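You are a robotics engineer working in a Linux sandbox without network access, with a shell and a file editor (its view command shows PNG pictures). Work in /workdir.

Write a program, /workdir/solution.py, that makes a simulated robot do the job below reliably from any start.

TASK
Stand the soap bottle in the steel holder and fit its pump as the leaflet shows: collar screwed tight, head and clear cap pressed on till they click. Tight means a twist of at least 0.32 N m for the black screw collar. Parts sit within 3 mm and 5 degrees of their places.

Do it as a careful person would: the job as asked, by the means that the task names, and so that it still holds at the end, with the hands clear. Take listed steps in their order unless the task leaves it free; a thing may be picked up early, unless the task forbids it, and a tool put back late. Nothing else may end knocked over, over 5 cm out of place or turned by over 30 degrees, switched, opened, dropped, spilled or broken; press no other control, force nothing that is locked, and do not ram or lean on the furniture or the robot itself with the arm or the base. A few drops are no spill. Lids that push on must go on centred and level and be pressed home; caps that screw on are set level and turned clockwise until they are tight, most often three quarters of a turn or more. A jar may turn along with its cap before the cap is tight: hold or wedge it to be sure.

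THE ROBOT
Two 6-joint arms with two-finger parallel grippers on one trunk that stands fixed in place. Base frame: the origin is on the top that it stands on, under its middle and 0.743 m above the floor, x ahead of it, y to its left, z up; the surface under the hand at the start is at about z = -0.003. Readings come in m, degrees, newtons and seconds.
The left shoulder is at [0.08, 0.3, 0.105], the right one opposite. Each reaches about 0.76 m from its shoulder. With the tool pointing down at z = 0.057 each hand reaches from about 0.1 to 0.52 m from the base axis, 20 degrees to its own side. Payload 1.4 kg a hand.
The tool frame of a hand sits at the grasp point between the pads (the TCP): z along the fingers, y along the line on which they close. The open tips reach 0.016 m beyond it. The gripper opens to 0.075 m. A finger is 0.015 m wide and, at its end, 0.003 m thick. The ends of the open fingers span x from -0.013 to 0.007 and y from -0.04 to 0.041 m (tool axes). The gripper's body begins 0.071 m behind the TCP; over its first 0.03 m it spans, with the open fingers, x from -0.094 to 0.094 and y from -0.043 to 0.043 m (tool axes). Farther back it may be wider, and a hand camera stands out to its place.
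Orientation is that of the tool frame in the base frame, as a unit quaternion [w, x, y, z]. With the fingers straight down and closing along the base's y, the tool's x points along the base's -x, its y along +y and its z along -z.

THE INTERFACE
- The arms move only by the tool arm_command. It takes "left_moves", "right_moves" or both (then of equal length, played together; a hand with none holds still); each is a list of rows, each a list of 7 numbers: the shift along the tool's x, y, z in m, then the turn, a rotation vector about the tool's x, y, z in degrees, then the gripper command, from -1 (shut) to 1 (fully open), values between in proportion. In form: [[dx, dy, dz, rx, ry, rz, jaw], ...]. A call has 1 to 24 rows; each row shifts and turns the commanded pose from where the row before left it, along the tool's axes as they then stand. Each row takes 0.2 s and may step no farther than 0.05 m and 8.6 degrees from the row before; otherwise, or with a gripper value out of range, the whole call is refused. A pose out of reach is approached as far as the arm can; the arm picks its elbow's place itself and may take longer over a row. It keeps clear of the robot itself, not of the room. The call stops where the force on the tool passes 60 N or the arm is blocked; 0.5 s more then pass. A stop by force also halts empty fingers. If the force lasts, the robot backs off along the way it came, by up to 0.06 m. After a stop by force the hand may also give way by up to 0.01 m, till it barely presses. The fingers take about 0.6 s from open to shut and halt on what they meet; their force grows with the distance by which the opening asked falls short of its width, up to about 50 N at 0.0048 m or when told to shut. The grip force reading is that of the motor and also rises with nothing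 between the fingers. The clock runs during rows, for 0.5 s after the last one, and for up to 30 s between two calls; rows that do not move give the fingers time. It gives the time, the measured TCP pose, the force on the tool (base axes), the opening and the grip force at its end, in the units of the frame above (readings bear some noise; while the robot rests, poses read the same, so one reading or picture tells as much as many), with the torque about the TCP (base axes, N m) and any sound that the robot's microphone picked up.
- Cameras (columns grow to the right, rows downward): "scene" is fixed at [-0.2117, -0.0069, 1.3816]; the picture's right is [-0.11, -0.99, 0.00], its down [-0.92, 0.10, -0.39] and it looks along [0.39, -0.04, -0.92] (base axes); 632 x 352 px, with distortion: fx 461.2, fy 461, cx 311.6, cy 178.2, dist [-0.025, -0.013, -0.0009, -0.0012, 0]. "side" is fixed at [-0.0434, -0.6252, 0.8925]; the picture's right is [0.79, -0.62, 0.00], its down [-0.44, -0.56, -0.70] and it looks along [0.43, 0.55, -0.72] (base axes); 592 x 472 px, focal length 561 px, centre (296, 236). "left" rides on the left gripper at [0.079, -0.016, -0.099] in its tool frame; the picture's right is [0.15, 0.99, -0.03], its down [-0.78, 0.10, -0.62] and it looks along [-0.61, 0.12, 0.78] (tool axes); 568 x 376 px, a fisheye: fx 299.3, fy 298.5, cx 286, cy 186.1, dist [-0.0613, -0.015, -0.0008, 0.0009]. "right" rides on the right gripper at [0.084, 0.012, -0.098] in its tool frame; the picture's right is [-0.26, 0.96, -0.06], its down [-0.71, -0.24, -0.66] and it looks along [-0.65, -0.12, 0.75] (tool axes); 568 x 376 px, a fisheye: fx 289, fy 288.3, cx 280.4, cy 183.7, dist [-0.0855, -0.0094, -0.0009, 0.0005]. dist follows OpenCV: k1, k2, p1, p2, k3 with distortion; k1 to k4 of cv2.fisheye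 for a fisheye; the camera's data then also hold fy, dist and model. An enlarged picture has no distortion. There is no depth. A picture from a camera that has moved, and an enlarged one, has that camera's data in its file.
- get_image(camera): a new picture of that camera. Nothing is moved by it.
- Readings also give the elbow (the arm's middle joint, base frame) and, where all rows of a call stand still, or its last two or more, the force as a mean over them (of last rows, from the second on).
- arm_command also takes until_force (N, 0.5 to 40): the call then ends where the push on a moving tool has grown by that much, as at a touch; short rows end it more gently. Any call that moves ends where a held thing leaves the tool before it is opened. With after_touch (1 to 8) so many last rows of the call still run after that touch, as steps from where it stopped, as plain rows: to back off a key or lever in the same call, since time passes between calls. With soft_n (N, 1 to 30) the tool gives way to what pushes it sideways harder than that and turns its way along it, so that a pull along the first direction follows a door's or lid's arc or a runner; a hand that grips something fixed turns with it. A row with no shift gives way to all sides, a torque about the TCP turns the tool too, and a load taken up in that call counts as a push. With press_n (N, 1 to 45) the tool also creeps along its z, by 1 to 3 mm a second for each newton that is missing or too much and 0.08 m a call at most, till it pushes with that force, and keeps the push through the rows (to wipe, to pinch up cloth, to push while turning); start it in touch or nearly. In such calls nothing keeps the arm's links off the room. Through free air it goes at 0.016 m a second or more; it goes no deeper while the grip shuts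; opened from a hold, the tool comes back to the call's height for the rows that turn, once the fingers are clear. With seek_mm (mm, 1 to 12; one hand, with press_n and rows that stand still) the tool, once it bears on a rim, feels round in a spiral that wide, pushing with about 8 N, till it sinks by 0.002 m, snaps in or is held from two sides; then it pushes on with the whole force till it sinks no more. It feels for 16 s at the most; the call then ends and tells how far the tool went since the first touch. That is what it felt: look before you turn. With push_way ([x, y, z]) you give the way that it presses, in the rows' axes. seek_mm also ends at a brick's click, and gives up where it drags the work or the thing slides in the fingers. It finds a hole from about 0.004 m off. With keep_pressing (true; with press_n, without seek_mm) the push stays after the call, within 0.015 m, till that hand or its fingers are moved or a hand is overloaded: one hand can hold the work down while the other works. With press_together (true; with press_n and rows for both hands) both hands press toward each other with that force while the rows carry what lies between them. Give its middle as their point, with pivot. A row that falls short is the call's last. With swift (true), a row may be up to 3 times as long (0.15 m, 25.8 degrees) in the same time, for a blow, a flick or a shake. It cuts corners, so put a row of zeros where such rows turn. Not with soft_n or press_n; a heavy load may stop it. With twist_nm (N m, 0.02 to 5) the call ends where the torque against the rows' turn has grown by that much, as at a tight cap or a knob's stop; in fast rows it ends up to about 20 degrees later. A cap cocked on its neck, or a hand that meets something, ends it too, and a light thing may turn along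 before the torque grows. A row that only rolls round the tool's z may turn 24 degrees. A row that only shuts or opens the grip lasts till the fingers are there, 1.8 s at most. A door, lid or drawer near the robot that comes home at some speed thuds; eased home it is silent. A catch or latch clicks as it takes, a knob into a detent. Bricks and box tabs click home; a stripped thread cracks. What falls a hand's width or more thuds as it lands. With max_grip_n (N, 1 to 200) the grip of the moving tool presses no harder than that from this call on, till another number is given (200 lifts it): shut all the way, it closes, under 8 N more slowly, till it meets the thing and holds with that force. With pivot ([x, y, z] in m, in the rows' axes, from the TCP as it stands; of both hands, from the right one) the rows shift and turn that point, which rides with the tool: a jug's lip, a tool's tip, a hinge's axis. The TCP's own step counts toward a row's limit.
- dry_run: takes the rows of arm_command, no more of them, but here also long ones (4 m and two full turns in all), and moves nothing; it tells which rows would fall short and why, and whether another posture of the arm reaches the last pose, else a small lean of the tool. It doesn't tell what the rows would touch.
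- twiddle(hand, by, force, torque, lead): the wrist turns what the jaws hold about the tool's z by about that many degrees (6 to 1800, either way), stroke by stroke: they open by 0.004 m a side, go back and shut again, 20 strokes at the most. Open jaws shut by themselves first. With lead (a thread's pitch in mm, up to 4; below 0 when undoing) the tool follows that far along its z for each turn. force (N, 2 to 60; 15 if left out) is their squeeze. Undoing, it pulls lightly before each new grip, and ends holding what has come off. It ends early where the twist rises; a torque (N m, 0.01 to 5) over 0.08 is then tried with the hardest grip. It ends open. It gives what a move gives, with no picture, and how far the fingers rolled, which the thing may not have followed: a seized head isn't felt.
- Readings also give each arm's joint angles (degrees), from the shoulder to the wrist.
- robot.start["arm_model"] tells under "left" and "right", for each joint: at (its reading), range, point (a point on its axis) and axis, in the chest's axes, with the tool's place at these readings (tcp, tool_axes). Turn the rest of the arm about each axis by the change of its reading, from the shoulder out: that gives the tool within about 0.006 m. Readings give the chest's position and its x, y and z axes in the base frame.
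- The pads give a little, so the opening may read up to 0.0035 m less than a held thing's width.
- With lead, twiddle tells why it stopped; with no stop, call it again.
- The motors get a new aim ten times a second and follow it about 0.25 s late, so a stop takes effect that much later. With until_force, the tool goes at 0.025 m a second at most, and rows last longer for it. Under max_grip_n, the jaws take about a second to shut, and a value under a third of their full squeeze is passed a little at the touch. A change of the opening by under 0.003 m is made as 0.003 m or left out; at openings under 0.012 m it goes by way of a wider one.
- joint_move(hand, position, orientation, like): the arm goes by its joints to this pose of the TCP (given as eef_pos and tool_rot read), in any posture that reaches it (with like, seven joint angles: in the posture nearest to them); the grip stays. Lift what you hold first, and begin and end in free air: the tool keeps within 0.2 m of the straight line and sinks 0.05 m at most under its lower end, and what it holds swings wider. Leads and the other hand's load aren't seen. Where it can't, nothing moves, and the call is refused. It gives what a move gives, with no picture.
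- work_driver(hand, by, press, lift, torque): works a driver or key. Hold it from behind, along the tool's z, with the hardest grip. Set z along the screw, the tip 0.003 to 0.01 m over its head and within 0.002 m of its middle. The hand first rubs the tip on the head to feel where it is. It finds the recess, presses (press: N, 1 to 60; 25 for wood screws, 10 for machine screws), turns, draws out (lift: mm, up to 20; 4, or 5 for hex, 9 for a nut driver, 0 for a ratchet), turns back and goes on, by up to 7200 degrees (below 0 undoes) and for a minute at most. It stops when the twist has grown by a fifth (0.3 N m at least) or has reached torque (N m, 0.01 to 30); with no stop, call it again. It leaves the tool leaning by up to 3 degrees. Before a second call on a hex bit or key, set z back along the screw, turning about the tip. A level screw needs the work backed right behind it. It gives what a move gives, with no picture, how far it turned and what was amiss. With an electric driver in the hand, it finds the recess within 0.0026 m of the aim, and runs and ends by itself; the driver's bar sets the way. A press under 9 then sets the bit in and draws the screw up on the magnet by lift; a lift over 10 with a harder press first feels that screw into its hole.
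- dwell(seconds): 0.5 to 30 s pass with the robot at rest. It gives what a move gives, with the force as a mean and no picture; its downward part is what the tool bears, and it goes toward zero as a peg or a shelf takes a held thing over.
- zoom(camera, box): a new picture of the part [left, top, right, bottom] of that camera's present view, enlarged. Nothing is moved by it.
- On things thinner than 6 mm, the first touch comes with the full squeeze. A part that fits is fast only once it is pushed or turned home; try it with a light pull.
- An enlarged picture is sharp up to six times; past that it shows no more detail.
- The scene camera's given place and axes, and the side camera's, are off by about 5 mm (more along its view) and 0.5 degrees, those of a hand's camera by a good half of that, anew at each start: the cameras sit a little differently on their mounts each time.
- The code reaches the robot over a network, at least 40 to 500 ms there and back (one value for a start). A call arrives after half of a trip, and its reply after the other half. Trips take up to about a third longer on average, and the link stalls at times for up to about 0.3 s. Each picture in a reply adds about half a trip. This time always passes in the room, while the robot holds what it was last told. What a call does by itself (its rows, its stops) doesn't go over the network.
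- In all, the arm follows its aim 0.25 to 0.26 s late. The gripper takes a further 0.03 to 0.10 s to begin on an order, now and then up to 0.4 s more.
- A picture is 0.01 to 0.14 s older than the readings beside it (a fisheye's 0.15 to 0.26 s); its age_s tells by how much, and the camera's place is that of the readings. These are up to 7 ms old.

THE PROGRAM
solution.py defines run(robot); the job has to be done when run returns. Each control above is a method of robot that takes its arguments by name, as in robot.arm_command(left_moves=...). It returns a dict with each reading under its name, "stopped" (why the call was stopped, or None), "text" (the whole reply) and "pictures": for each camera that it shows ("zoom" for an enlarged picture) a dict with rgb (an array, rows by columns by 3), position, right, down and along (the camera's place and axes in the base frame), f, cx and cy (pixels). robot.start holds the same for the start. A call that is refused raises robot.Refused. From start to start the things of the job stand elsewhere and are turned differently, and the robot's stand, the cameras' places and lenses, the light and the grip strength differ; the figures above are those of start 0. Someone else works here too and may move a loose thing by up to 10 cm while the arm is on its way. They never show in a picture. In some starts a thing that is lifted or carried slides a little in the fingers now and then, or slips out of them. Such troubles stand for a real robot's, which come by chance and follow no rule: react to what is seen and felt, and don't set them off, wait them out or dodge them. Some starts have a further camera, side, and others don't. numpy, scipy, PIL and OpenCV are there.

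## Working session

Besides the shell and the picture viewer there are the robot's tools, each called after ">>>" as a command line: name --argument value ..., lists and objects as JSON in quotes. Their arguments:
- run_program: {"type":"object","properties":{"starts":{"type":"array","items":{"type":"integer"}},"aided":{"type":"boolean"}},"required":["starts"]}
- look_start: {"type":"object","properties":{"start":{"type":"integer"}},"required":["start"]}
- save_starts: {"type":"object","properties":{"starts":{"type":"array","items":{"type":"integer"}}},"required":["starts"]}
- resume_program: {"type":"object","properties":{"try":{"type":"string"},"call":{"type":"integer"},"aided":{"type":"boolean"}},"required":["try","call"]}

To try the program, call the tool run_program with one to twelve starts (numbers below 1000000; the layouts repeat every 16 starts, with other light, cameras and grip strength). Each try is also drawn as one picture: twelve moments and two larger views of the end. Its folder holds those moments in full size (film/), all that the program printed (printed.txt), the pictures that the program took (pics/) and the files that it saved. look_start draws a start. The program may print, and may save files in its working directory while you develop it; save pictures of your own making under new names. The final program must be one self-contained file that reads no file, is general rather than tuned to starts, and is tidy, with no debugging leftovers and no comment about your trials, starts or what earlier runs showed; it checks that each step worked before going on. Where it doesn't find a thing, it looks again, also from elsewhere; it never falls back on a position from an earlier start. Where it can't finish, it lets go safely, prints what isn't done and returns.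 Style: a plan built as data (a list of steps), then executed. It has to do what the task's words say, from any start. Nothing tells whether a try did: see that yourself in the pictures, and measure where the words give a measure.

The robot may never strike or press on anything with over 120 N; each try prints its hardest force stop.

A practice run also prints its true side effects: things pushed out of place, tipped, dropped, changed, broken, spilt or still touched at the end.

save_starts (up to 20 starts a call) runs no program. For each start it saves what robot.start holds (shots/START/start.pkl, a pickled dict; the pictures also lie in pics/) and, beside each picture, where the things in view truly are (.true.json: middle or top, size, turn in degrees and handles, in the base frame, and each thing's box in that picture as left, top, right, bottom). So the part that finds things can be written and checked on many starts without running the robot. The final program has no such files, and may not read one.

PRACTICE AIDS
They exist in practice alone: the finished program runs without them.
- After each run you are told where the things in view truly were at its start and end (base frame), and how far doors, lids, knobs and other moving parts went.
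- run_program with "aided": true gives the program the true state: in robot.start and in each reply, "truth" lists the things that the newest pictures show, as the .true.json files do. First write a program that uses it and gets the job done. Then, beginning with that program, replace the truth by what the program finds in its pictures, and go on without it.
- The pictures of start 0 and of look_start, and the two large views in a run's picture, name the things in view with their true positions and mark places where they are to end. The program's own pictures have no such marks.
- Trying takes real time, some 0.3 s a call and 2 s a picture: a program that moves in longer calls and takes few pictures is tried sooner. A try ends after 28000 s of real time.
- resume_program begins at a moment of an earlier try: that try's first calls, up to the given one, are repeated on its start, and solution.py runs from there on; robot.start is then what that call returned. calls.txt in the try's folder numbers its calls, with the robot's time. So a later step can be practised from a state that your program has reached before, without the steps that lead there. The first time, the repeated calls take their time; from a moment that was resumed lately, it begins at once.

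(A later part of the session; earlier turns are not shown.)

```bash
cd /workdir && cat src/00_head.py src/10_geom.py src/30_view.py src/40_shape.py
```

```text
"""Stands the soap bottle in the steel holder and fits pump, collar, head and clear cap."""
import functools
import heapq
import itertools
import math
from collections import namedtuple

import cv2
import numpy as np
from numpy.linalg import inv, norm
from scipy.spatial import ConvexHull
from scipy.spatial.transform import Rotation

MM = 0.001
DEG = math.pi / 180
UP = np.array([0.0, 0.0, 1.0])


class Setback(Exception):
    """A step did not work; it may be tried again."""
# ---------------------------------------------------------------- poses (4 x 4 matrices)

def turn(vector):
    """The pose that turns by a rotation vector."""
    result = np.eye(4)
    result[:3, :3] = cv2.Rodrigues(np.array(vector, float))[0]
    return result


def shift(x=0.0, y=0.0, z=0.0):
    result = np.eye(4)
    result[:3, 3] = x, y, z
    return result


def turn_x(angle):
    return turn([angle, 0, 0])


def turn_y(angle):
    return turn([0, angle, 0])


def turn_z(angle):
    return turn([0, 0, angle])


def scaled(factor):
    return np.diag([factor, factor, factor, 1.0])


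def place(pose):
    return pose[:3, 3].copy()


def axis(pose, index=2):
    return pose[:3, index].copy()


def at(point, pose):
    """The orientation of a pose, put at a point."""
    result = pose.copy()
    result[:3, 3] = point
    return result


def apply(pose, points):
    return np.asarray(points) @ pose[:3, :3].T + pose[:3, 3]


def from_steps(steps):
    """The pose for three shifts and a rotation vector."""
    return at(steps[:3], turn(steps[3:6]))


def to_steps(pose):
    return np.r_[pose[:3, 3], Rotation.from_matrix(pose[:3, :3]).as_rotvec()]


def about(point, rotation):
    """A rotation carried out about a point."""
    return shift(*point) @ rotation @ shift(*-np.asarray(point))


def unit(vectors):
    return vectors / (norm(vectors, axis=-1, keepdims=True) + 1e-12)


def angle_between(a, b):
    return math.atan2(norm(np.cross(a, b)), np.dot(a, b))


def align(a, b):
    """The smallest rotation that takes direction a to direction b."""
    normal = np.cross(a, b)
    if norm(normal) < 1e-9:
        normal = np.cross(a, np.roll(a, 1) + [0.1, 0.2, 0.4])
    return turn(unit(normal) * angle_between(a, b))


def heading(vector):
    return math.atan2(vector[1], vector[0])


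def wrap(angle, period=2 * math.pi):
    return (angle + period / 2) % period - period / 2


def straight(start, end, step, step_angle=6 * DEG):
    """Poses along the straight way from start (left out) to end."""
    rotation = to_steps(inv(start) @ end)[3:]
    way = place(end) - place(start)
    count = int(max(norm(way) / step, norm(rotation) / step_angle)) + 1
    return [at(place(start) + way * part, start @ turn(rotation * part))
            for part in np.arange(1, count + 1) / count]


def hand_pose(point, facing, lean=0.0, roll=0.0):
    """A tool pose: fingers down, then leant so that they point toward the heading `facing`."""
    return at(point, turn_z(facing) @ turn_y(math.pi - lean) @ turn_z(roll))
# ---------------------------------------------------------------- pictures

def camera_pose(picture):
    pose = shift(*picture["position"])
    axes = np.array([picture["right"], picture["down"], picture["along"]]).T
    pose[:3, :3] = Rotation.from_matrix(axes).as_matrix()
    return pose


def lens_pixels(lens, points):
    """The pixels of points that are given in a camera's own frame."""
    points = np.asarray(points)
    across = norm(points[..., :2], axis=-1) + 1e-12
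    if lens.get("model") == "fisheye":
        radius = np.arctan2(across, points[..., 2])
        radius = radius * np.polyval([*lens["dist"][::-1], 1], np.minimum(radius, 1.3) ** 2)
    else:
        radius = across / np.maximum(points[..., 2], 1e-3)
        if "dist" in lens:
            radius = radius * np.polyval([*lens["dist"][1::-1], 1], np.minimum(radius, 1.0) ** 2)
    focal = [lens["f"], lens.get("fy", lens["f"])]
    return points[..., :2] * (radius / across)[..., None] * focal + [lens["cx"], lens["cy"]]


def zoom_on(robot, name, lens, pose, point, radius):
    """An enlarged picture that holds a ball about a point."""
    middle = apply(inv(pose), point)
    right = unit(np.cross([0, 1, 0], middle))
    down = unit(np.cross(middle, right))
    pixels = lens_pixels(lens, middle + radius * np.array([right, -right, down, -down]))
    size = np.array(lens["rgb"].shape[1::-1])
    low = np.clip(pixels.min(0), 0, size - 30)
    high = np.clip(pixels.max(0), low + 30, size)
    return robot.zoom(camera=name, box=[*low.tolist(), *high.tolist()])["pictures"]["zoom"]


class View:
    """A picture with the pose of its camera, and the edges in it."""

    DIRECTIONS = 12

    def __init__(self, picture, pose, riders=(), fixtures=()):
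        """Riders move with the camera and fixtures don't; both hide things, each with a margin."""
        self.lens, self.pose, self.rgb = picture, pose, picture["rgb"]
        self.riders, self.fixtures, self.maps = list(riders), list(fixtures), {}
        self.size = np.array(self.rgb.shape[1::-1])
        self.tones = np.log(self.rgb.astype(np.float32) + np.float32(0.15 * self.rgb.mean() + 4))
        self.smooth = cv2.GaussianBlur(self.tones, (0, 0), 0.9)
        self.open = np.ones(self.rgb.shape[:2], np.float32)

    def blank(self, bodies, margin):
        """Leaves what the bodies cover out of later searches; of flat ones, just their rims."""
        for body in bodies:
            for corners in body.shape.corners:
                pixels = np.clip(self.pixels(apply(body.frame, corners)), -9000, 9000)
                outline = cv2.convexHull(pixels.astype(np.int32))
                cv2.polylines(self.open, [outline, np.int32(pixels[-4:])], True, 0, 2 * margin + 1)
                if np.ptp(corners[:, 2]) > np.ptp(corners[:, 0]) / 15:
                    cv2.fillConvexPoly(self.open, outline, 0)
        self.maps = {}

    def screens(self, pose):
        """What hides things from the camera at that pose."""
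        return self.fixtures + [(Body(body.shape, pose @ body.frame), margin)
                                for body, margin in self.riders]

    def pixels(self, points):
        return lens_pixels(self.lens, apply(inv(self.pose), points))

    def holds(self, pixels, border=3):
        return np.all((pixels >= border) & (pixels < self.size - 1 - border), axis=-1)

    def rays(self, pixels):
        """The directions of the pixels of an enlarged picture."""
        flat = (np.asarray(pixels) - [self.lens["cx"], self.lens["cy"]]) / self.lens["f"]
        return unit(flat @ self.pose[:3, :2].T + self.pose[:3, 2])

    def on_level(self, pixels, height):
        rays, eye = self.rays(pixels), place(self.pose)
        return eye + rays * (height - eye[2]) / rays[..., 2:]

    def magnification(self, point):
        """Pixels to the metre at a point."""
        return self.lens["f"] / max(apply(inv(self.pose), point)[2], 0.02)

    def nearest_edges(self, pixels, normals, reach):
        """For each pixel, how far along its normal the likeliest edge lies, and how clear it is."""
        steps = np.arange(-int(reach) - 2, int(reach) + 3)
        along = normals[:, ::-1] * [1, -1]
        profiles = np.mean([sample(self.smooth, (pixels + side * along)[:, None]
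                                   + steps[:, None] * normals[:, None])
                            for side in (-3, -1, 1, 3)], axis=0)
        slope = norm(profiles[:, 2:] - profiles[:, :-2], axis=2)
        before, here, after = slope[:, :-2], slope[:, 1:-1], slope[:, 2:]
        peak = 0.5 * (before - after) / np.minimum(before - 2 * here + after, -1e-6)
        offsets = steps[2:-2] + np.clip(peak, -0.5, 0.5)
        clear = here ** 2 / (here ** 2 + 0.03 ** 2) * ((here >= before) & (here >= after))
        best = np.arange(len(pixels)), np.argmax(clear * np.exp(-(offsets / reach) ** 2), axis=1)
        return offsets[best], clear[best] * self.holds(pixels)

    def edge_maps(self, shrink):
        """For each direction, where the shrunk picture has a thin edge across it (0 to 1)."""
        if shrink in self.maps:
            return self.maps[shrink]
        small = cv2.GaussianBlur(shrunk(self.tones, shrink), (0, 0), 0.7)
        dx, dy = (cv2.Scharr(small, -1, *order, scale=1 / 16) for order in ((1, 0), (0, 1)))
        xx, yy, xy = (dx * dx).sum(2), (dy * dy).sum(2), (dx * dy).sum(2)
        direction = 0.5 * np.arctan2(2 * xy, xx - yy)
        slope = np.sqrt(xx + yy)
        grid = np.dstack(np.meshgrid(np.arange(slope.shape[1]), np.arange(slope.shape[0])))
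        across = np.dstack([np.cos(direction), np.sin(direction)])
        crest = slope >= np.maximum(sample(slope, grid + across), sample(slope, grid - across))
        beside = np.minimum(sample(slope, grid + 2.5 * across), sample(slope, grid - 2.5 * across))
        sharp = np.maximum(slope - beside, 0) ** 2
        clear = crest * sharp / (sharp + 0.04 ** 2)
        maps = []
        for index in range(self.DIRECTIONS):
            off = wrap(direction - index * math.pi / self.DIRECTIONS, math.pi)
            facing = (clear * np.exp(-(off / (20 * DEG)) ** 2)).astype(np.float32)
            maps.append(np.minimum(2.3 * cv2.GaussianBlur(facing, (0, 0), 0.9), 1))
        self.maps[shrink] = np.array(maps) * shrunk(self.open, shrink)
        return self.maps[shrink]

    def patches(self, colour, shrink):
        """A shrunk picture whose sum over a patch is the length of that part of its border where
        the inside is nearer to a colour than the outside."""
        if (colour, shrink) not in self.maps:
            tones = cv2.GaussianBlur(shrunk(self.tones, shrink), (0, 0), 1.0)
            unlike = norm(tones - np.median(tones[::4, ::4], axis=(0, 1)) - np.float32(colour), axis=2)
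            dx, dy = (cv2.Scharr(unlike, -1, *order, scale=1 / 32) for order in ((1, 0), (0, 1)))
            weight = shrunk(self.open, shrink) / np.sqrt(dx * dx + dy * dy + 0.02 ** 2)
            self.maps[colour, shrink] = np.gradient(dx * weight, axis=1) + np.gradient(dy * weight, axis=0)
        return self.maps[colour, shrink]


def sample(image, pixels):
    """An image's values at a grid of pixels."""
    return cv2.remap(image, np.asarray(pixels, np.float32), None, cv2.INTER_LINEAR,
                     borderMode=cv2.BORDER_REPLICATE)


def shrunk(image, shrink):
    return cv2.resize(image, None, fx=1 / shrink, fy=1 / shrink, interpolation=cv2.INTER_AREA)
# ---------------------------------------------------------------- shapes (measures in mm)

Body = namedtuple("Body", "shape frame")  # the frame is a pose that may also scale
POST = np.array([-34.0, 43.5, 108.7])  # the top of the post on its board


def ring(radius, height, count=32):
    angles = (np.arange(count) + 0.5) * 2 * math.pi / count
    return np.c_[radius * np.cos(angles), radius * np.sin(angles), np.full(count, height)]


def oblong(half_x, half_y, height):
    return np.array([[1, 1, 1], [-1, 1, 1], [-1, -1, 1], [1, -1, 1]]) * [half_x, half_y, height]


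def block(xs, ys, zs):
    return np.array(list(itertools.product(xs, ys, zs)), float)


class Shape:
    """Convex solids that hide and collide, and the edges that show in a picture."""

    def __init__(self, opaque=True, berth=0.0):
        """The berth is the extra room that the shape wants round it when it moves."""
        self.opaque, self.berth = opaque, berth * MM
        self.points, self.tangents = np.zeros((0, 3)), np.zeros((0, 3))
        self.walls, self.solids, self.corners = [], [], []

    def solid(self, *corners):
        corners = np.vstack(corners) * MM
        self.corners.append(corners)
        self.solids.append(np.unique(ConvexHull(corners).equations.round(7), axis=0))
        return self

    def edge(self, points, tangents):
        self.points = np.vstack([self.points, points * MM])
        self.tangents = np.vstack([self.tangents, unit(tangents + 0 * points)])
        return self

    def line(self, start, end, count):
        way = np.subtract(end, start)
        return self.edge(start + np.outer((np.arange(count) + 0.5) / count, way), way)

    def loop(self, corners, count):
        for start, end in zip(corners, np.roll(corners, 1, axis=0)):
            self.line(start, end, count)
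        return self

    def circle(self, radius, height):
        points = ring(radius, height, 48 if radius > 6 else 24)
        return self.edge(points, np.cross(UP, points))

    def lathe(self, *profile):
        """A convex turned body through (radius, height) pairs."""
        for point in profile:
            self.circle(*point)
        self.walls += [np.array(pair) * MM for pair in zip(profile, profile[1:])
                       if abs(pair[1][1] - pair[0][1]) > 3]
        return self.solid(*[ring(*point) for point in profile])

    def outline(self, eye):
        """Points and tangents of all edges, with the outlines of round walls as an eye sees them."""
        points, tangents = [self.points], [self.tangents]
        distance = math.hypot(*eye[:2])
        for wall, side in itertools.product(self.walls, (1, -1)):
            if distance > 1.2 * wall[0, 0]:
                angle = heading(eye) + side * math.acos(wall[0, 0] / distance)
                start, end = wall[:, [0, 0, 1]] * [math.cos(angle), math.sin(angle), 1]
                count = 14 if norm(end - start) > 12 * MM else 6
                points.append(start + np.outer((np.arange(count) + 0.5) / count, end - start))
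                tangents.append(np.tile(unit(end - start), (count, 1)))
        return np.vstack(points), np.vstack(tangents)

    def hides(self, points, eye, margin):
        """Which points lie behind a solid that is grown by the margin; clear ones show their inside."""
        hidden = np.zeros(len(points), bool)
        for planes in self.solids:
            here = points @ planes[:, :3].T + planes[:, 3] - margin
            there = planes[:, :3] @ eye + planes[:, 3] - margin
            cut = here / (here - there + 1e-15)
            enters = np.where(here > 0, np.where(there > 0, 2, cut), 0).max(axis=1)
            leaves = np.where((here <= 0) & (there > 0), cut, 1).min(axis=1)
            hidden |= (enters < leaves) & (self.opaque or here.max(axis=1) > -0.3 * MM)
        return hidden

    def middle(self):
        corners = np.vstack(self.corners)
        return (corners.min(axis=0) + corners.max(axis=0)) / 2

    def radius(self):
        return norm(np.vstack(self.corners) - self.middle, axis=1).max()

    def skin(self):
        """Points spread over the surface, corners first."""
        shares = np.array([(a, b, 12 - a - b) for a in range(13) for b in range(13 - a)]) / 12
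        points = np.vstack(self.corners + [(shares @ corners[ConvexHull(corners).simplices])
                                           .reshape(-1, 3) for corners in self.corners])
        kept, spacing = [], 7 * MM + 1.2 * self.berth
        while len(points):
            kept.append(points[0])
            points = points[norm(points - points[0], axis=1) > spacing]
        return np.array(kept)

    def gaps(self, points):
        """About how far each point lies outside the solids."""
        return np.min([(points @ planes[:, :3].T + planes[:, 3]).max(axis=1)
                       for planes in self.solids], axis=0)


def holder_shape():
    shape = Shape().lathe((53, 4.5), (53, 30.5), (51.5, 32)).solid(ring(50, 0), ring(50, 5))
    return shape.loop(oblong(24.8, 24.8, 32), 14)


def bottle_shape():
    shape = Shape().solid(*[oblong(*sides, z) for z in (1, 85) for sides in ((22, 18.6), (18.6, 22))],
                          oblong(20, 18, 87), oblong(18, 20, 87))
    for side in range(4):
        def face(*points, side=side):
            return apply(turn_z(side * 90 * DEG), points)
        for y in (18.6, -18.6):
            shape.line(*face((22, y, 5), (22, y, 82)), 12)
        for x, z in ((22, 85), (20, 87), (22, 1.5)):
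            shape.line(*face((x, -17, z), (x, 17, z)), 8)
        shape.loop(face((22.1, -16, 29.8), (22.1, 16, 29.8), (22.1, 16, 78.2), (22.1, -16, 78.2)), 10)
    return shape.lathe((14.3, 87), (14.3, 106)).circle(11.5, 106)


def pump_shape():
    shape = Shape().lathe((2.2, -96), (2.2, -34)).lathe((3.6, -34), (11, -27), (11, 0))
    shape.lathe((14.5, 0), (14.5, 2.4)).lathe((8.65, 3.7), (8.65, 23.8), (7.45, 25))
    return shape.lathe((3.85, 26), (3.85, 39.5), (2.85, 40.5))


def collar_shape():
    shape = Shape().lathe((18.7, 0.3), (18.7, 17), (17.5, 18.4)).circle(16, 0.3)
    return shape.lathe((15.95, 19.3), (15.95, 25.05), (15, 26)).circle(9.4, 26)


def head_shape():
    shape = Shape().lathe((8.87, 0), (10.05, 1.15), (10.05, 19.85), (8.87, 21)).circle(5, 0)
    shape.solid(block((0, 14.35), (-3.8, 3.8), (14.3, 19.35)))
    mouth = oblong(3.8, 2.5, 14.35)[:, [2, 0, 1]] + [0, 0, 16.83]
    for corner in mouth:
        shape.line(corner - [0.5, 0, 0], corner - [4.3, 0, 0], 4)
    return shape.loop(mouth, 5)


def cap_shape():
    shape = Shape(opaque=False).lathe((18.75, 0.2), (18.75, 49.7)).circle(16.35, 47.1)
    shape.walls.append(np.array([[16.35, 1], [16.35, 47]]) * MM)
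    return shape


def board_shape():
    shape = Shape().solid(oblong(72.25, 86.75, 0), oblong(72.25, 86.75, 7.6))
    return shape.loop(oblong(72.25, 86.75, 7.6), 30).loop(oblong(72.25, 86.75, 0), 15)


def rack_shape():
    """The board with the post in which the pump waits."""
    top, foot = (oblong(21, 21, z) + [*POST[:2], 0] for z in (POST[2], 7.6))
    shape = board_shape().solid(top, foot).loop(top, 20)
    for corners in zip(top, foot):
        shape.line(*corners, 20)
    return shape


def leaflet_shape():
    """The leaflet on its wedge, at its largest; the edges are those near its left front corner."""
    side = np.array([[0, 0, 0], [0, 210, 292]])
    slope = unit(side[1])
    shape = Shape().solid(side, side + [460, 0, 0], [[40, 210, 0], [420, 210, 0]])
    shape.line(side[0], [170, 0, 0], 40).line(side[0], 130 * slope, 40)
    panel = [[x, -0.5, 0] + up * slope for x, up in ((9.5, 6.5), (110, 6.5), (110, 133), (9.5, 133))]
    return shape.loop(panel, 12)


def finger_shape():
    """One finger in the tool's frame, its pad at y = 0."""
    tip, waist = block((-5, 7), (0, 2.8), (16,)), block((-28, 7), (0.8, 7.6), (-12,))
    shape = Shape(berth=1).solid(tip, waist).solid(waist, block((-75, 7), (3, 25), (-55, -70)))
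    return shape.solid(block((-110, -70), (3, 22), (-52, -70)))


def finger_edges(wide_open):
    """The edges of a finger that its hand's camera sees against the background."""
    shape = Shape().line((7, 3.14, 13), (7, 7.02, -9), 12).line((7, 9.98, -18), (7.1, 23.2, -50), 20)
    if wide_open:
        shape.line((4, 0.1, 15.1), (-3, 0.1, 15.1), 8).line((-6.6, -0.2, 12), (-31.3, 0.9, -15), 20)
    return shape.line((6.1, 0.3, 16), (6.1, 1.9, 16), 4)


def both_fingers(shape, tool, opening):
    return [Body(shape, tool @ np.diag([1, side, 1, 1]) @ shift(y=opening / 2)) for side in (1, -1)]


def hand_shape(mount):
    """The gripper's body, its motor and its camera, in the tool's frame."""
    camera = apply(mount, block((-13, 13), (-13, 13), (-36, -4)) * MM) / MM
    shape = Shape(berth=5).solid(block((-110, 5), (-60, 60), (-70, -92)))
    shape.solid(ring(30, -90, 10) - [44, 0, 0], ring(30, -200, 10) - [44, 0, 0])
    return shape.solid(camera, block((-15,), (-7, 7), (-106, -128)))


def link_shapes():
    """Upper arm, forearm and wrist, each in the frame of the joint before it."""
    def hub(x, z, radius, half):
        return np.vstack([ring(radius, y, 8)[:, [0, 2, 1]] + [x, 0, z] for y in (-half, half)])
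    upper = Shape(berth=10).solid(hub(0, 0, 36, 48)).solid(hub(0, 0, 30, 30), hub(0, 264, 30, 30))
    fore = Shape(berth=10).solid(hub(0, 0, 36, 48), hub(40, 60, 32, 34))
    wrist = Shape(berth=10).solid(hub(0, 0, 34, 38), ring(32, 100, 8) + [68, 0, 0],
                                  ring(32, 30, 8) + [68, 0, 0])
    return upper, fore.solid(hub(40, 60, 28, 26), hub(245, 60, 30, 30)), wrist


def stand_shape(bases):
    """The robot's fixed parts: the mast in the middle and the arms' feet."""
    shape = Shape().solid(ring(56, -10, 12), ring(56, 60, 12))
    shape.solid(ring(42, 60, 8), ring(42, 130, 8)).solid(ring(24, 130, 8), ring(24, 600, 8) - [100, 0, 0])
    for base in bases:
        foot = np.r_[base[:2], 0] / MM
        shape.solid(oblong(42, 108, -10) + foot, oblong(42, 108, 24) + foot)
        shape.solid(ring(42, 24, 10) + foot, ring(42, 80, 10) + foot)
    return shape
```

```bash
cd /workdir && cat src/50_fit.py src/55_arm.py src/60_things.py
```

```text
# ---------------------------------------------------------------- laying shapes over pictures

# score: the share of edge points that are borne out; scores: the same by view and body;
# support: the number of such points beyond what chance would give
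Match = namedtuple("Match", "values score scores support")


def visible_edges(body, eye, bodies, screens=()):
    """The edge points of a body, and their tangents, that neither bodies nor screens hide."""
    points, tangents = body.shape.outline(apply(inv(body.frame), eye))
    covers = [(other, -0.15 * MM) for other in bodies] + list(screens)
    for other, margin in covers:
        back = inv(other.frame)
        shown = ~other.shape.hides(apply(back @ body.frame, points), apply(back, eye), margin)
        points, tangents = points[shown], tangents[shown]
    return points, tangents


def edge_pixels(lens, frame, points, tangents):
    """Pixels and picture normals of edge points; the frame leads into the camera's."""
    pixels = lens_pixels(lens, apply(frame, points))
    along = unit(lens_pixels(lens, apply(frame, points + 1e-5 * tangents)) - pixels)
    return pixels, along[:, ::-1] * [1, -1]


def fit(views, arrange, spread, reaches=(8, 5, 3, 2), start=None):
    """Finds the values for which bodies' edges lie best on those of the pictures.

    arrange(values) gives the views' camera poses and the bodies. The values are expected to
    lie within `spread` of zero. Each round looks for edges within its reach, in pixels.
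    """
    spread = np.asarray(spread, float)
    values = np.zeros(len(spread)) if start is None else np.array(start, float)
    for number, reach in enumerate((*reaches, None)):
        cameras, bodies = arrange(values)
        if number % 3 == 0:
            edges = {(v, b): visible_edges(body, place(cameras[v]), bodies, view.screens(cameras[v]))
                     for v, view in enumerate(views) for b, body in enumerate(bodies)}
        varied = [arrange(values + 1e-3 * step) for step in np.diag(spread)] if reach else []
        rows, tally = [], np.zeros((len(views), len(bodies), 2))
        for (v, b), (points, tangents) in edges.items():
            view, frame = views[v], inv(cameras[v]) @ bodies[b].frame
            pixels, normals = edge_pixels(view.lens, frame, points, tangents)
            shown = view.holds(pixels)
            if shown.sum() < 4:
                continue
            points, pixels, normals = points[shown], pixels[shown], normals[shown]
            offsets, clear = view.nearest_edges(pixels, normals, reach or 3)
            seen = apply(frame, points)
            blur = math.hypot(1.1, 0.2 * MM * view.lens["f"] / np.median(norm(seen, axis=1)))
            tally[v, b] = np.sum(clear * np.exp(-(offsets / blur) ** 2)), len(points)
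            if reach:
                moved = lens_pixels(view.lens, seen[:, None] + 1e-6 * np.eye(3)) - pixels[:, None]
                slopes = np.einsum("nij,nj->ni", moved, normals) / 1e-6
                changes = np.array([(inv(c[v]) @ o[b].frame - frame)[:3].ravel() for c, o in varied])
                levers = slopes[:, :, None] * np.c_[points, np.ones(len(points))][:, None]
                rows.append(np.c_[levers.reshape(-1, 12) @ changes.T / 1e-3, offsets,
                                  clear / (4 * blur ** 2 + reach ** 2)])
        if rows:
            table = np.vstack(rows)
            slopes, offsets, trust = table[:, :-2], table[:, -2], table[:, -1]
            step = np.zeros(len(spread))
            for _ in range(5):
                weights = trust / (1 + ((slopes @ step - offsets) / (0.35 * reach)) ** 2)
                step = np.linalg.solve(slopes.T * weights @ slopes + np.eye(len(spread)),
                                       slopes.T @ (weights * offsets) - values / spread)
            values = values + step * spread
    met, count = tally[..., 0], tally[..., 1]
    return Match(values, met.sum() / (count.sum() + 10), met / (count + 10), np.sum(met - 0.3 * count))


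def edge_scores(view, bodies, span, shrink):
    """How well bodies' edges meet a picture's, for each shift within a span of shrunk pixels."""
    maps, window = view.edge_maps(shrink), (2 * span + 1, 2 * span + 1)
    found = [edge_pixels(view.lens, inv(view.pose) @ body.frame,
                         *visible_edges(body, place(view.pose), bodies, view.screens(view.pose)))
             for body in bodies]
    pixels, normals = (np.vstack(part) for part in zip(*found))
    directions = np.round(np.arctan2(normals[:, 1], normals[:, 0]) / math.pi * len(maps)) % len(maps)
    cells = np.c_[directions, (pixels + 0.5) / shrink][view.holds(pixels)].astype(int)
    cells = set(map(tuple, cells.tolist()))
    return sum((cv2.getRectSubPix(maps[direction], window, cell) for direction, *cell in cells),
               np.zeros(window, np.float32)) / (len(cells) + 10)


def outline_scores(view, body, colour, span, shrink):
    """The same for its outline: along what share of it the inside is nearer to the colour."""
    hull = cv2.convexHull(np.float32(view.pixels(apply(body.frame, body.shape.points)) / shrink))[:, 0]
    low = hull.min(axis=0)
    size = np.minimum(hull.max(axis=0) - low, 200).astype(int) + 2
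    stencil = cv2.fillConvexPoly(np.zeros(size[::-1], np.float32), np.int32((hull - low) * 16), 1, 8, 4)
    window = cv2.warpAffine(view.patches(colour, shrink), np.c_[np.eye(2), span + 0.5 - low],
                            size + 2 * span)
    return cv2.matchTemplate(window, stencil, cv2.TM_CCORR) / cv2.arcLength(hull, True)


def summit(scores, shrink):
    """The best of such scores and its shift in pixels, small shifts being favoured a little."""
    away = np.linspace(-1, 1, len(scores)) ** 2
    _, best, _, where = cv2.minMaxLoc(scores * (1 - 0.04 * (away + away[:, None])))
    return best, (np.array(where) - len(scores) // 2) * shrink


def slide(view, bodies, point, reach):
    """The shift across the line of sight, within a reach, that best lays bodies near a point on a picture."""
    scale = view.magnification(point)
    shrink = max(2, round(reach * scale / 30))
    _, moved = summit(edge_scores(view, bodies, int(reach * scale / shrink) + 1, shrink), shrink)
    return view.pose[:3, :2] @ moved / scale
# ---------------------------------------------------------------- arms

class Chain:
    """Kinematics of one arm. Joints: base, shoulder, elbow, wrist pitch, wrist swing, roll."""

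    SHOULDER, UPPER, FORE, FORE_RISE, WRIST = 0.02, 0.264, 0.245, 0.06, 0.074
    TOOL = shift(0.1663, 0, -0.044) @ turn_y(90 * DEG)
    LOW = np.array([-145, -55, -87, -87, -87, -117]) * DEG
    HIGH = np.array([145, 118, 85, 87, 87, 117]) * DEG

    def __init__(self, start, name):
        points = np.array(start["arm_model"][name]["point"]) + start["chest position"]
        self.base = np.r_[points[0, :2], points[1, 2]]

    def frames(self, q):
        """The poses of shoulder, elbow, wrist, hand and tool."""
        shoulder = at(self.base, turn_z(q[0])) @ at([self.SHOULDER, 0, 0], turn_y(q[1]))
        elbow = shoulder @ at([0, 0, self.UPPER], turn_y(q[2]))
        wrist = elbow @ at([self.FORE, 0, self.FORE_RISE], turn_y(q[3]))
        hand = wrist @ at([self.WRIST, 0, 0], turn_z(q[4]))
        return shoulder, elbow, wrist, hand, hand @ turn_x(q[5]) @ self.TOOL

    def tool(self, q):
        return self.frames(q)[-1]

    def joints(self, tool):
        """The joint angles for a tool pose, limits aside, or None if it is too far."""
        hand = tool @ inv(self.TOOL)
        reach = place(hand) - self.base
        base = heading(reach)
        local = turn_z(-base) @ hand
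        swing = math.asin(np.clip(local[1, 0], -1, 1))
        pitch = wrap(math.atan2(-local[2, 0], local[0, 0]) - 1) + 1
        rolled = turn_z(-swing) @ turn_y(-pitch) @ local
        x = math.hypot(*reach[:2]) - self.SHOULDER - self.WRIST * math.cos(pitch)
        z = reach[2] + self.WRIST * math.sin(pitch)
        fore = math.hypot(self.FORE, self.FORE_RISE)
        cosine = (x * x + z * z - self.UPPER ** 2 - fore ** 2) / (2 * self.UPPER * fore)
        if abs(cosine) > 0.995:
            return None
        bend = math.acos(cosine)
        shoulder = math.atan2(x, z) - math.atan2(fore * math.sin(bend), self.UPPER + fore * cosine)
        elbow = bend - math.atan2(self.FORE, self.FORE_RISE)
        return np.array([base, shoulder, elbow, pitch - shoulder - elbow, swing,
                         math.atan2(rolled[2, 1], rolled[1, 1])])


class Arm:
    """One arm, moved by true tool poses: the joints' offsets and friction are allowed for."""

    SLACK = np.array([0.3, 0.6, 0.45, 0.47, 0.5, 0.5]) * DEG  # how far a joint trails its aim
    STIFFNESS = np.array([80, 80, 80, 10, 10, 10])  # N m for each radian that it trails
    WIDEST = 0.075
    ROWS = 24

    def __init__(self, robot, name):
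        self.robot, self.name = robot, name
        self.chain = Chain(robot.start, name)
        self.offset = np.zeros(6)  # true joint angles less their readings
        self.drift = np.eye(4)  # what the offsets leave over, about the present posture
        self.width = self.WIDEST
        self.load = None  # the thing in the fingers
        self.hold = None  # its pose in the tool's frame
        self.source = None  # and the pose that it was taken from
        self.note(robot.start)
        self.aim = self.q.copy()
        self.lens = robot.start["pictures"][name]
        self.mount = inv(self.chain.tool(self.q)) @ camera_pose(self.lens)
        self.links, self.hand, self.finger = link_shapes(), hand_shape(self.mount), finger_shape()

    def note(self, reply):
        """Takes over the readings of a reply."""
        read = shift(*reply[self.name + "_eef_pos"])
        read[:3, :3] = Rotation.from_quat(np.roll(reply[self.name + "_tool_rot"], -1)).as_matrix()
        self.q = self.chain.joints(read)
        self.opening = reply[self.name + "_opening"]
        self.force = np.array(reply[self.name + "_wrist_force"])
        self.torque = np.array(reply[self.name + "_ft_torque"])
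        self.clicked = "snap" in (reply.get("heard") or "")

    @property
    def tool(self):
        return self.tool_at(self.q)

    def tool_at(self, q):
        return self.drift @ self.chain.tool(q + self.offset)

    def bodies(self, q, opening):
        """Upper arm, forearm, wrist, hand and the two fingers."""
        frames = [self.drift @ frame for frame in self.chain.frames(q + self.offset)]
        return [*map(Body, self.links, frames), Body(self.hand, frames[-1]),
                *both_fingers(self.finger, frames[-1], opening)]

    def bearing(self, point):
        return heading(point - self.chain.base)

    def joints(self, tool, margin=1.0 * DEG):
        """The joint readings at a true tool pose, or None if it is out of reach."""
        q = self.chain.joints(inv(self.drift) @ tool)
        if q is None:
            return None
        q -= self.offset
        return q if np.all((q > Chain.LOW + margin) & (q < Chain.HIGH - margin)) else None

    def needed(self, tool):
        q = self.joints(tool, 0.0)
        if q is None:
            raise Setback(f"the {self.name} hand can't reach that far")
        return q

    def play(self, aims, free=True, **options):
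        """Sends joint aims as rows. `free`: they end with nothing pushing on the hand."""
        jaw = float(np.clip(2 * self.width / self.WIDEST - 1, -1, 1))
        aims = np.clip(aims, Chain.LOW, Chain.HIGH)
        aims = np.vstack([self.spaced(start, end, 1.38) for start, end in zip([self.aim, *aims], aims)])
        for first in range(0, len(aims), self.ROWS):
            batch = aims[first:first + self.ROWS]
            poses = [self.chain.tool(q) for q in (self.aim, *batch)]
            steps = [to_steps(inv(a) @ b) for a, b in zip(poses, poses[1:])]
            rows = [[*step[:3].round(6).tolist(), *(step[3:] / DEG).round(4).tolist(), jaw]
                    for step in steps]
            reply = self.robot.arm_command(**{self.name + "_moves": rows}, **options)
            self.note(reply)
            if reply["stopped"] or "out of reach" in reply["text"]:
                self.aim = self.q.copy()
                raise Setback(f"the {self.name} arm stopped: {reply['stopped'] or 'out of reach'}")
            self.aim = batch[-1]
        if free:
            self.aim = self.q + np.clip(self.aim - self.q, -1.2 * self.SLACK, 1.2 * self.SLACK)

    def follow(self, path, free=True):
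        """Moves through joint readings, each joint aimed ahead by its slack."""
        aims, lead, last = [], self.aim - self.q, self.q
        for q in path:
            lead = np.clip(lead + 3 * (q - last), -0.85 * self.SLACK, 0.85 * self.SLACK)
            aims.append(q + lead)
            last = q
        self.play(aims, free)

    def spaced(self, start, end, pace=1.0):
        """Joint readings from start (left out) to end, a row apart at the given share of full pace."""
        poses = [self.chain.tool(q) for q in np.linspace(start, end, 7)]
        steps = np.array([to_steps(inv(a) @ b) for a, b in zip(poses, poses[1:])])
        rows = max(norm(steps[:, :3], axis=1).max() / 0.034, norm(steps[:, 3:], axis=1).max() / 0.1)
        return np.linspace(start, end, int(6 * rows / pace) + 2)[1:]

    def line(self, tool, step=6 * MM, free=True):
        """Moves straight to a true tool pose, by a step a row."""
        self.follow([self.needed(pose) for pose in straight(self.tool, tool, step, 4 * DEG)], free)

    def above(self, tool, height):
        """The pose that high over a tool pose, leant outward only as far as it must be."""
        goal = shift(z=height) @ tool
        sideways = np.cross(unit((place(goal) - self.chain.base) * [1, 1, 0]), UP)
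        leant = (about(place(goal), turn(sideways * lean * DEG)) @ goal for lean in range(0, 40, 2))
        return next((pose for pose in leant if self.joints(pose) is not None), goal)

    def rise(self, height):
        self.line(self.above(self.tool, height))

    def settle(self, tool, point=(0, 0, 0), within=0.6 * MM, tries=10):
        """Nudges the joints till a point of the tool is where the pose `tool` puts it."""
        goal = self.needed(tool)
        eager = np.full(6, 0.55)
        for _ in range(tries):
            miss = (apply(tool, point) - apply(self.tool, point)) * [1, 1, 0.5]
            if norm(miss) < within and norm(to_steps(inv(self.tool) @ tool)[3:]) < 0.8 * DEG:
                break
            before, error = self.q, goal - self.q
            wanted = np.abs(error) > np.array([0.04, 0.06, 0.06, 0.08, 0.1, 0.25]) * DEG
            self.play([self.q + wanted * (error + np.sign(error) * eager * self.SLACK)])
            stuck = wanted & ((self.q - before) * np.sign(error) < 0.3 * np.abs(error))
            passed = wanted & ((goal - self.q) * np.sign(error) < -0.05 * DEG)
            eager = np.clip(eager + 0.2 * stuck - 0.2 * passed, 0.3, 1.6)

    def push(self, point, force):
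        """Bears down on a point, more and more, up to about a force or till something clicks."""
        start, local = self.q, apply(inv(self.tool), point)
        levers = [(point - apply(self.tool_at(start + nudge), local))[2] / 1e-5 for nudge in 1e-5 * np.eye(6)]
        for asked in np.linspace(0, 1.3 * force, int(force / 4) + 2)[1:]:
            self.play([start + (asked - less) * np.divide(levers, self.STIFFNESS) for less in (2.5, 0, 0)],
                      free=False)
            if self.clicked or self.force[2] > force + 4:
                break
        return self.clicked

    def relax(self):
        """Takes the force out of the joints where they stand."""
        for _ in range(2):
            self.play(self.spaced(self.aim, self.q, 0.5), free=False)

    def grip(self, width, force=200):
        self.width = min(width, self.WIDEST)
        if abs(self.width - self.opening) > MM:
            self.play([self.aim], max_grip_n=force)

    def view(self, point, radius):
        """An enlarged picture of a ball about a point."""
        camera = self.tool @ self.mount
        fingers = both_fingers(self.finger, inv(self.mount), self.opening)
        return View(zoom_on(self.robot, self.name, self.lens, camera, point, radius), camera,
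                    [(finger, 0.8 * MM) for finger in fingers])
# ---------------------------------------------------------------- the things of the job

# How a part is taken: at which heights on its axis, how wide it is there, from which sides while it
# stands, how far the fingers close beyond that width, with what force at most, and how far it is lifted.
Grip = namedtuple("Grip", "heights width sides squeeze force lift")
# How it goes on its base: the heights of its origin at which it is lined up, at which it comes to rest
# and at which it is home; the turns that it may have, the push before it is let go, the hand's most lean.
Seat = namedtuple("Seat", "base stops rest home period push lean")

ALL_ROUND = range(0, 360, 10)
GRIPS = {
    "bottle": Grip((60, 72), 44.2, range(0, 360, 90), 30, 35, 45),
    "pump": Grip((15,), 17.3, ALL_ROUND, 17, 35, 112),
    "collar": Grip((12.5,), 37.4, ALL_ROUND, 30, 200, 55),
    "head": Grip((12.5,), 20.1, (-20, -10, 0, 10, 20, 160, 170, 180, 190, 200), 20, 200, 40),
    "cap": Grip((34,), 37.5, ALL_ROUND, 2.8, 200, 55),
}
SEATS = {
    "bottle": Seat("holder", (52, 36), 10.5, 10.5, 90, 4, 80),
    "pump": Seat("bottle", (218, 143), 106, 106, 10, 4, 80),
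    "collar": Seat("pump", (55, 6), -5, -13, 10, 3, 45),
    "head": Seat("pump", (60, 43.5), 38.5, 28, 90, 18, 36),
    "cap": Seat("collar", (78, 65, 30), 20, 18.2, 10, 4, 80),
}


def rests(tilts, step, spins=(0,), period=360):
    """Orientations: spun about the own axis, then tilted, then turned about the vertical by steps."""
    return [turn_z(yaw * DEG) @ turn_y(tilt * DEG) @ turn_z(spin * DEG)
            for tilt in tilts for yaw in np.arange(0, period, step) for spin in spins]


class Thing:
    """A thing on the table: its shape, its colour, the ways it can rest, and where it is."""

    def __init__(self, name, shape, colour, rough_rests, fine_rests, rare_rests=()):
        """The colour is told from the table's, in logarithms. Rare rests show only from nearby."""
        self.name, self.shape, self.colour = name, shape, colour
        self.rough_rests, self.fine_rests, self.rare_rests = rough_rests, fine_rests, list(rare_rests)
        self.grip, self.seat = GRIPS.get(name), SEATS.get(name)
        self.pose, self.size = None, np.eye(4)
        self.clicked = False

    def body(self, pose=None):
        return Body(self.shape, (self.pose if pose is None else pose) @ self.size)

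    def on_axis(self, height, pose=None):
        return apply(self.body(pose).frame, [0, 0, height * MM])

    def middle(self, pose=None):
        return self.on_axis(self.shape.middle[2] / MM, pose)

    def heights(self, pose=None):
        """Those of its lowest and highest point."""
        heights = apply(self.body(pose).frame, np.vstack(self.shape.corners))[:, 2]
        return heights.min(), heights.max()

    @property
    def top(self):
        return self.on_axis(np.vstack(self.shape.corners)[:, 2].max() / MM)

    @property
    def tilt(self):
        return angle_between(axis(self.pose), UP)


def all_things():
    """In the order in which they are looked for."""
    blue, white, black = (-1.1, -0.7, -0.2), (0.3, 0.6, 0.9), (-2.5, -2.5, -2.5)
    steel, brown, glass = (-0.2, -0.1, 0.2), (-0.6, -1.3, -2.0), (-0.3, 0.0, 0.2)
    toward_robot = [turn_z(yaw * DEG) for yaw in range(-160, -20, 4)]
    upright, overturned = rests([0], 360), rests([180], 360)
    return {thing.name: thing for thing in (
        Thing("leaflet", leaflet_shape(), white, toward_robot, toward_robot),
        Thing("holder", holder_shape(), steel, rests([0], 30, period=90), rests([0], 7.5, period=90)),
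        Thing("rack", rack_shape(), blue, rests([0], 6), rests([0], 4)),
        Thing("board", board_shape(), blue, rests([0], 6, period=180), rests([0], 4, period=180)),
        Thing("bottle", bottle_shape(), brown, rests([0], 15, period=90),
              rests([0], 10, period=90) + rests([13], 45, range(0, 90, 15))),
        Thing("pump", pump_shape(), white, rests([83], 10), rests([83], 5), upright),
        Thing("collar", collar_shape(), black, upright + rests([90], 72),
              upright + rests([13], 45) + rests([90], 15), overturned),
        Thing("head", head_shape(), white, rests([0], 90) + rests([90], 72, [90]),
              rests([0], 15) + rests([90], 20, (60, 120, 180, 240, 300)) + rests([72], 20),
              rests([180], 15)),
        Thing("cap", cap_shape(), glass, upright + rests([90], 15, period=180),
              upright + rests([90], 7.5, period=180), rests([80], 15)))}


def sweep(view, thing, poses, radius, detail, by_colour=0.4):
    """Slides a thing from each pose over a picture, staying level: a (score, pose) for each."""
    scale = view.magnification(np.mean([thing.middle(pose) for pose in poses], axis=0))
    shrink = max(1, round(np.ptp(thing.shape.points, axis=0).max() * scale / detail))
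    span, found = int(radius * scale / shrink) + 1, []
    for pose in poses:
        body = thing.body(pose)
        scores = edge_scores(view, [body], span, shrink)
        if by_colour:
            scores += by_colour * outline_scores(view, body, thing.colour, span, shrink)
        score, moved = summit(scores, shrink)
        middle = apply(body.frame, thing.shape.points.mean(axis=0))
        found.append((score, shift(*view.on_level(view.pixels(middle) + moved, middle[2]) - middle) @ pose))
    return found


def best_first(found):
    return sorted(found, key=lambda entry: -entry[0])


def search(view, thing, spots, radius):
    """Looks for a thing within a radius of spots on the ground: (score, pose), best first."""
    def laid(spots, rests):
        rests = [shift(z=-thing.heights(rest)[0]) @ at(-thing.middle(rest) * [1, 1, 0], rest) for rest in rests]
        return [shift(*spot) @ rest for spot in spots for rest in rests]
    places, found = [], []
    for _, pose in best_first(sweep(view, thing, laid(spots, thing.rough_rests), radius, 28)):
        spot = np.r_[thing.middle(pose)[:2], spots[0][2]]
        if len(places) < 4 and all(norm(spot - other) > 0.025 for other in places):
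            places.append(spot)
    for spot in places:
        for rough, pose in best_first(sweep(view, thing, laid([spot], thing.fine_rests), 0.02, 50))[:3]:
            fine, pose = refine(view, thing, pose, 1 + min(thing.shape.radius // 0.04, 3))
            found.append(((rough + fine) / 2, pose, rough, fine))
    return best_first(found)


def refine(view, thing, pose, shrink):
    """Lays a thing's shape closely over a picture: its score and pose."""
    middle, flat = thing.middle(pose), thing.shape.radius > 0.075

    def moved(values):
        return about(middle, from_steps(values)) @ pose

    def arrange(values):
        size = np.diag([*1 + values[6] + values[7:], 1 + values[6], 1])
        return [view.pose], [thing.body(moved(values) @ size)]
    tilt, stretch = (0.3 * DEG, 0.015) if flat else (4 * DEG, 1e-4)
    match = fit([view], arrange, [4 * MM, 4 * MM, 3 * MM, tilt, tilt, 6 * DEG, 0.02, stretch, stretch],
                (2 + 2 * shrink, 2 + 2 * shrink, 2 + shrink, 2 + shrink, 3, 2, 2))
    return match.score, moved(match.values)
```

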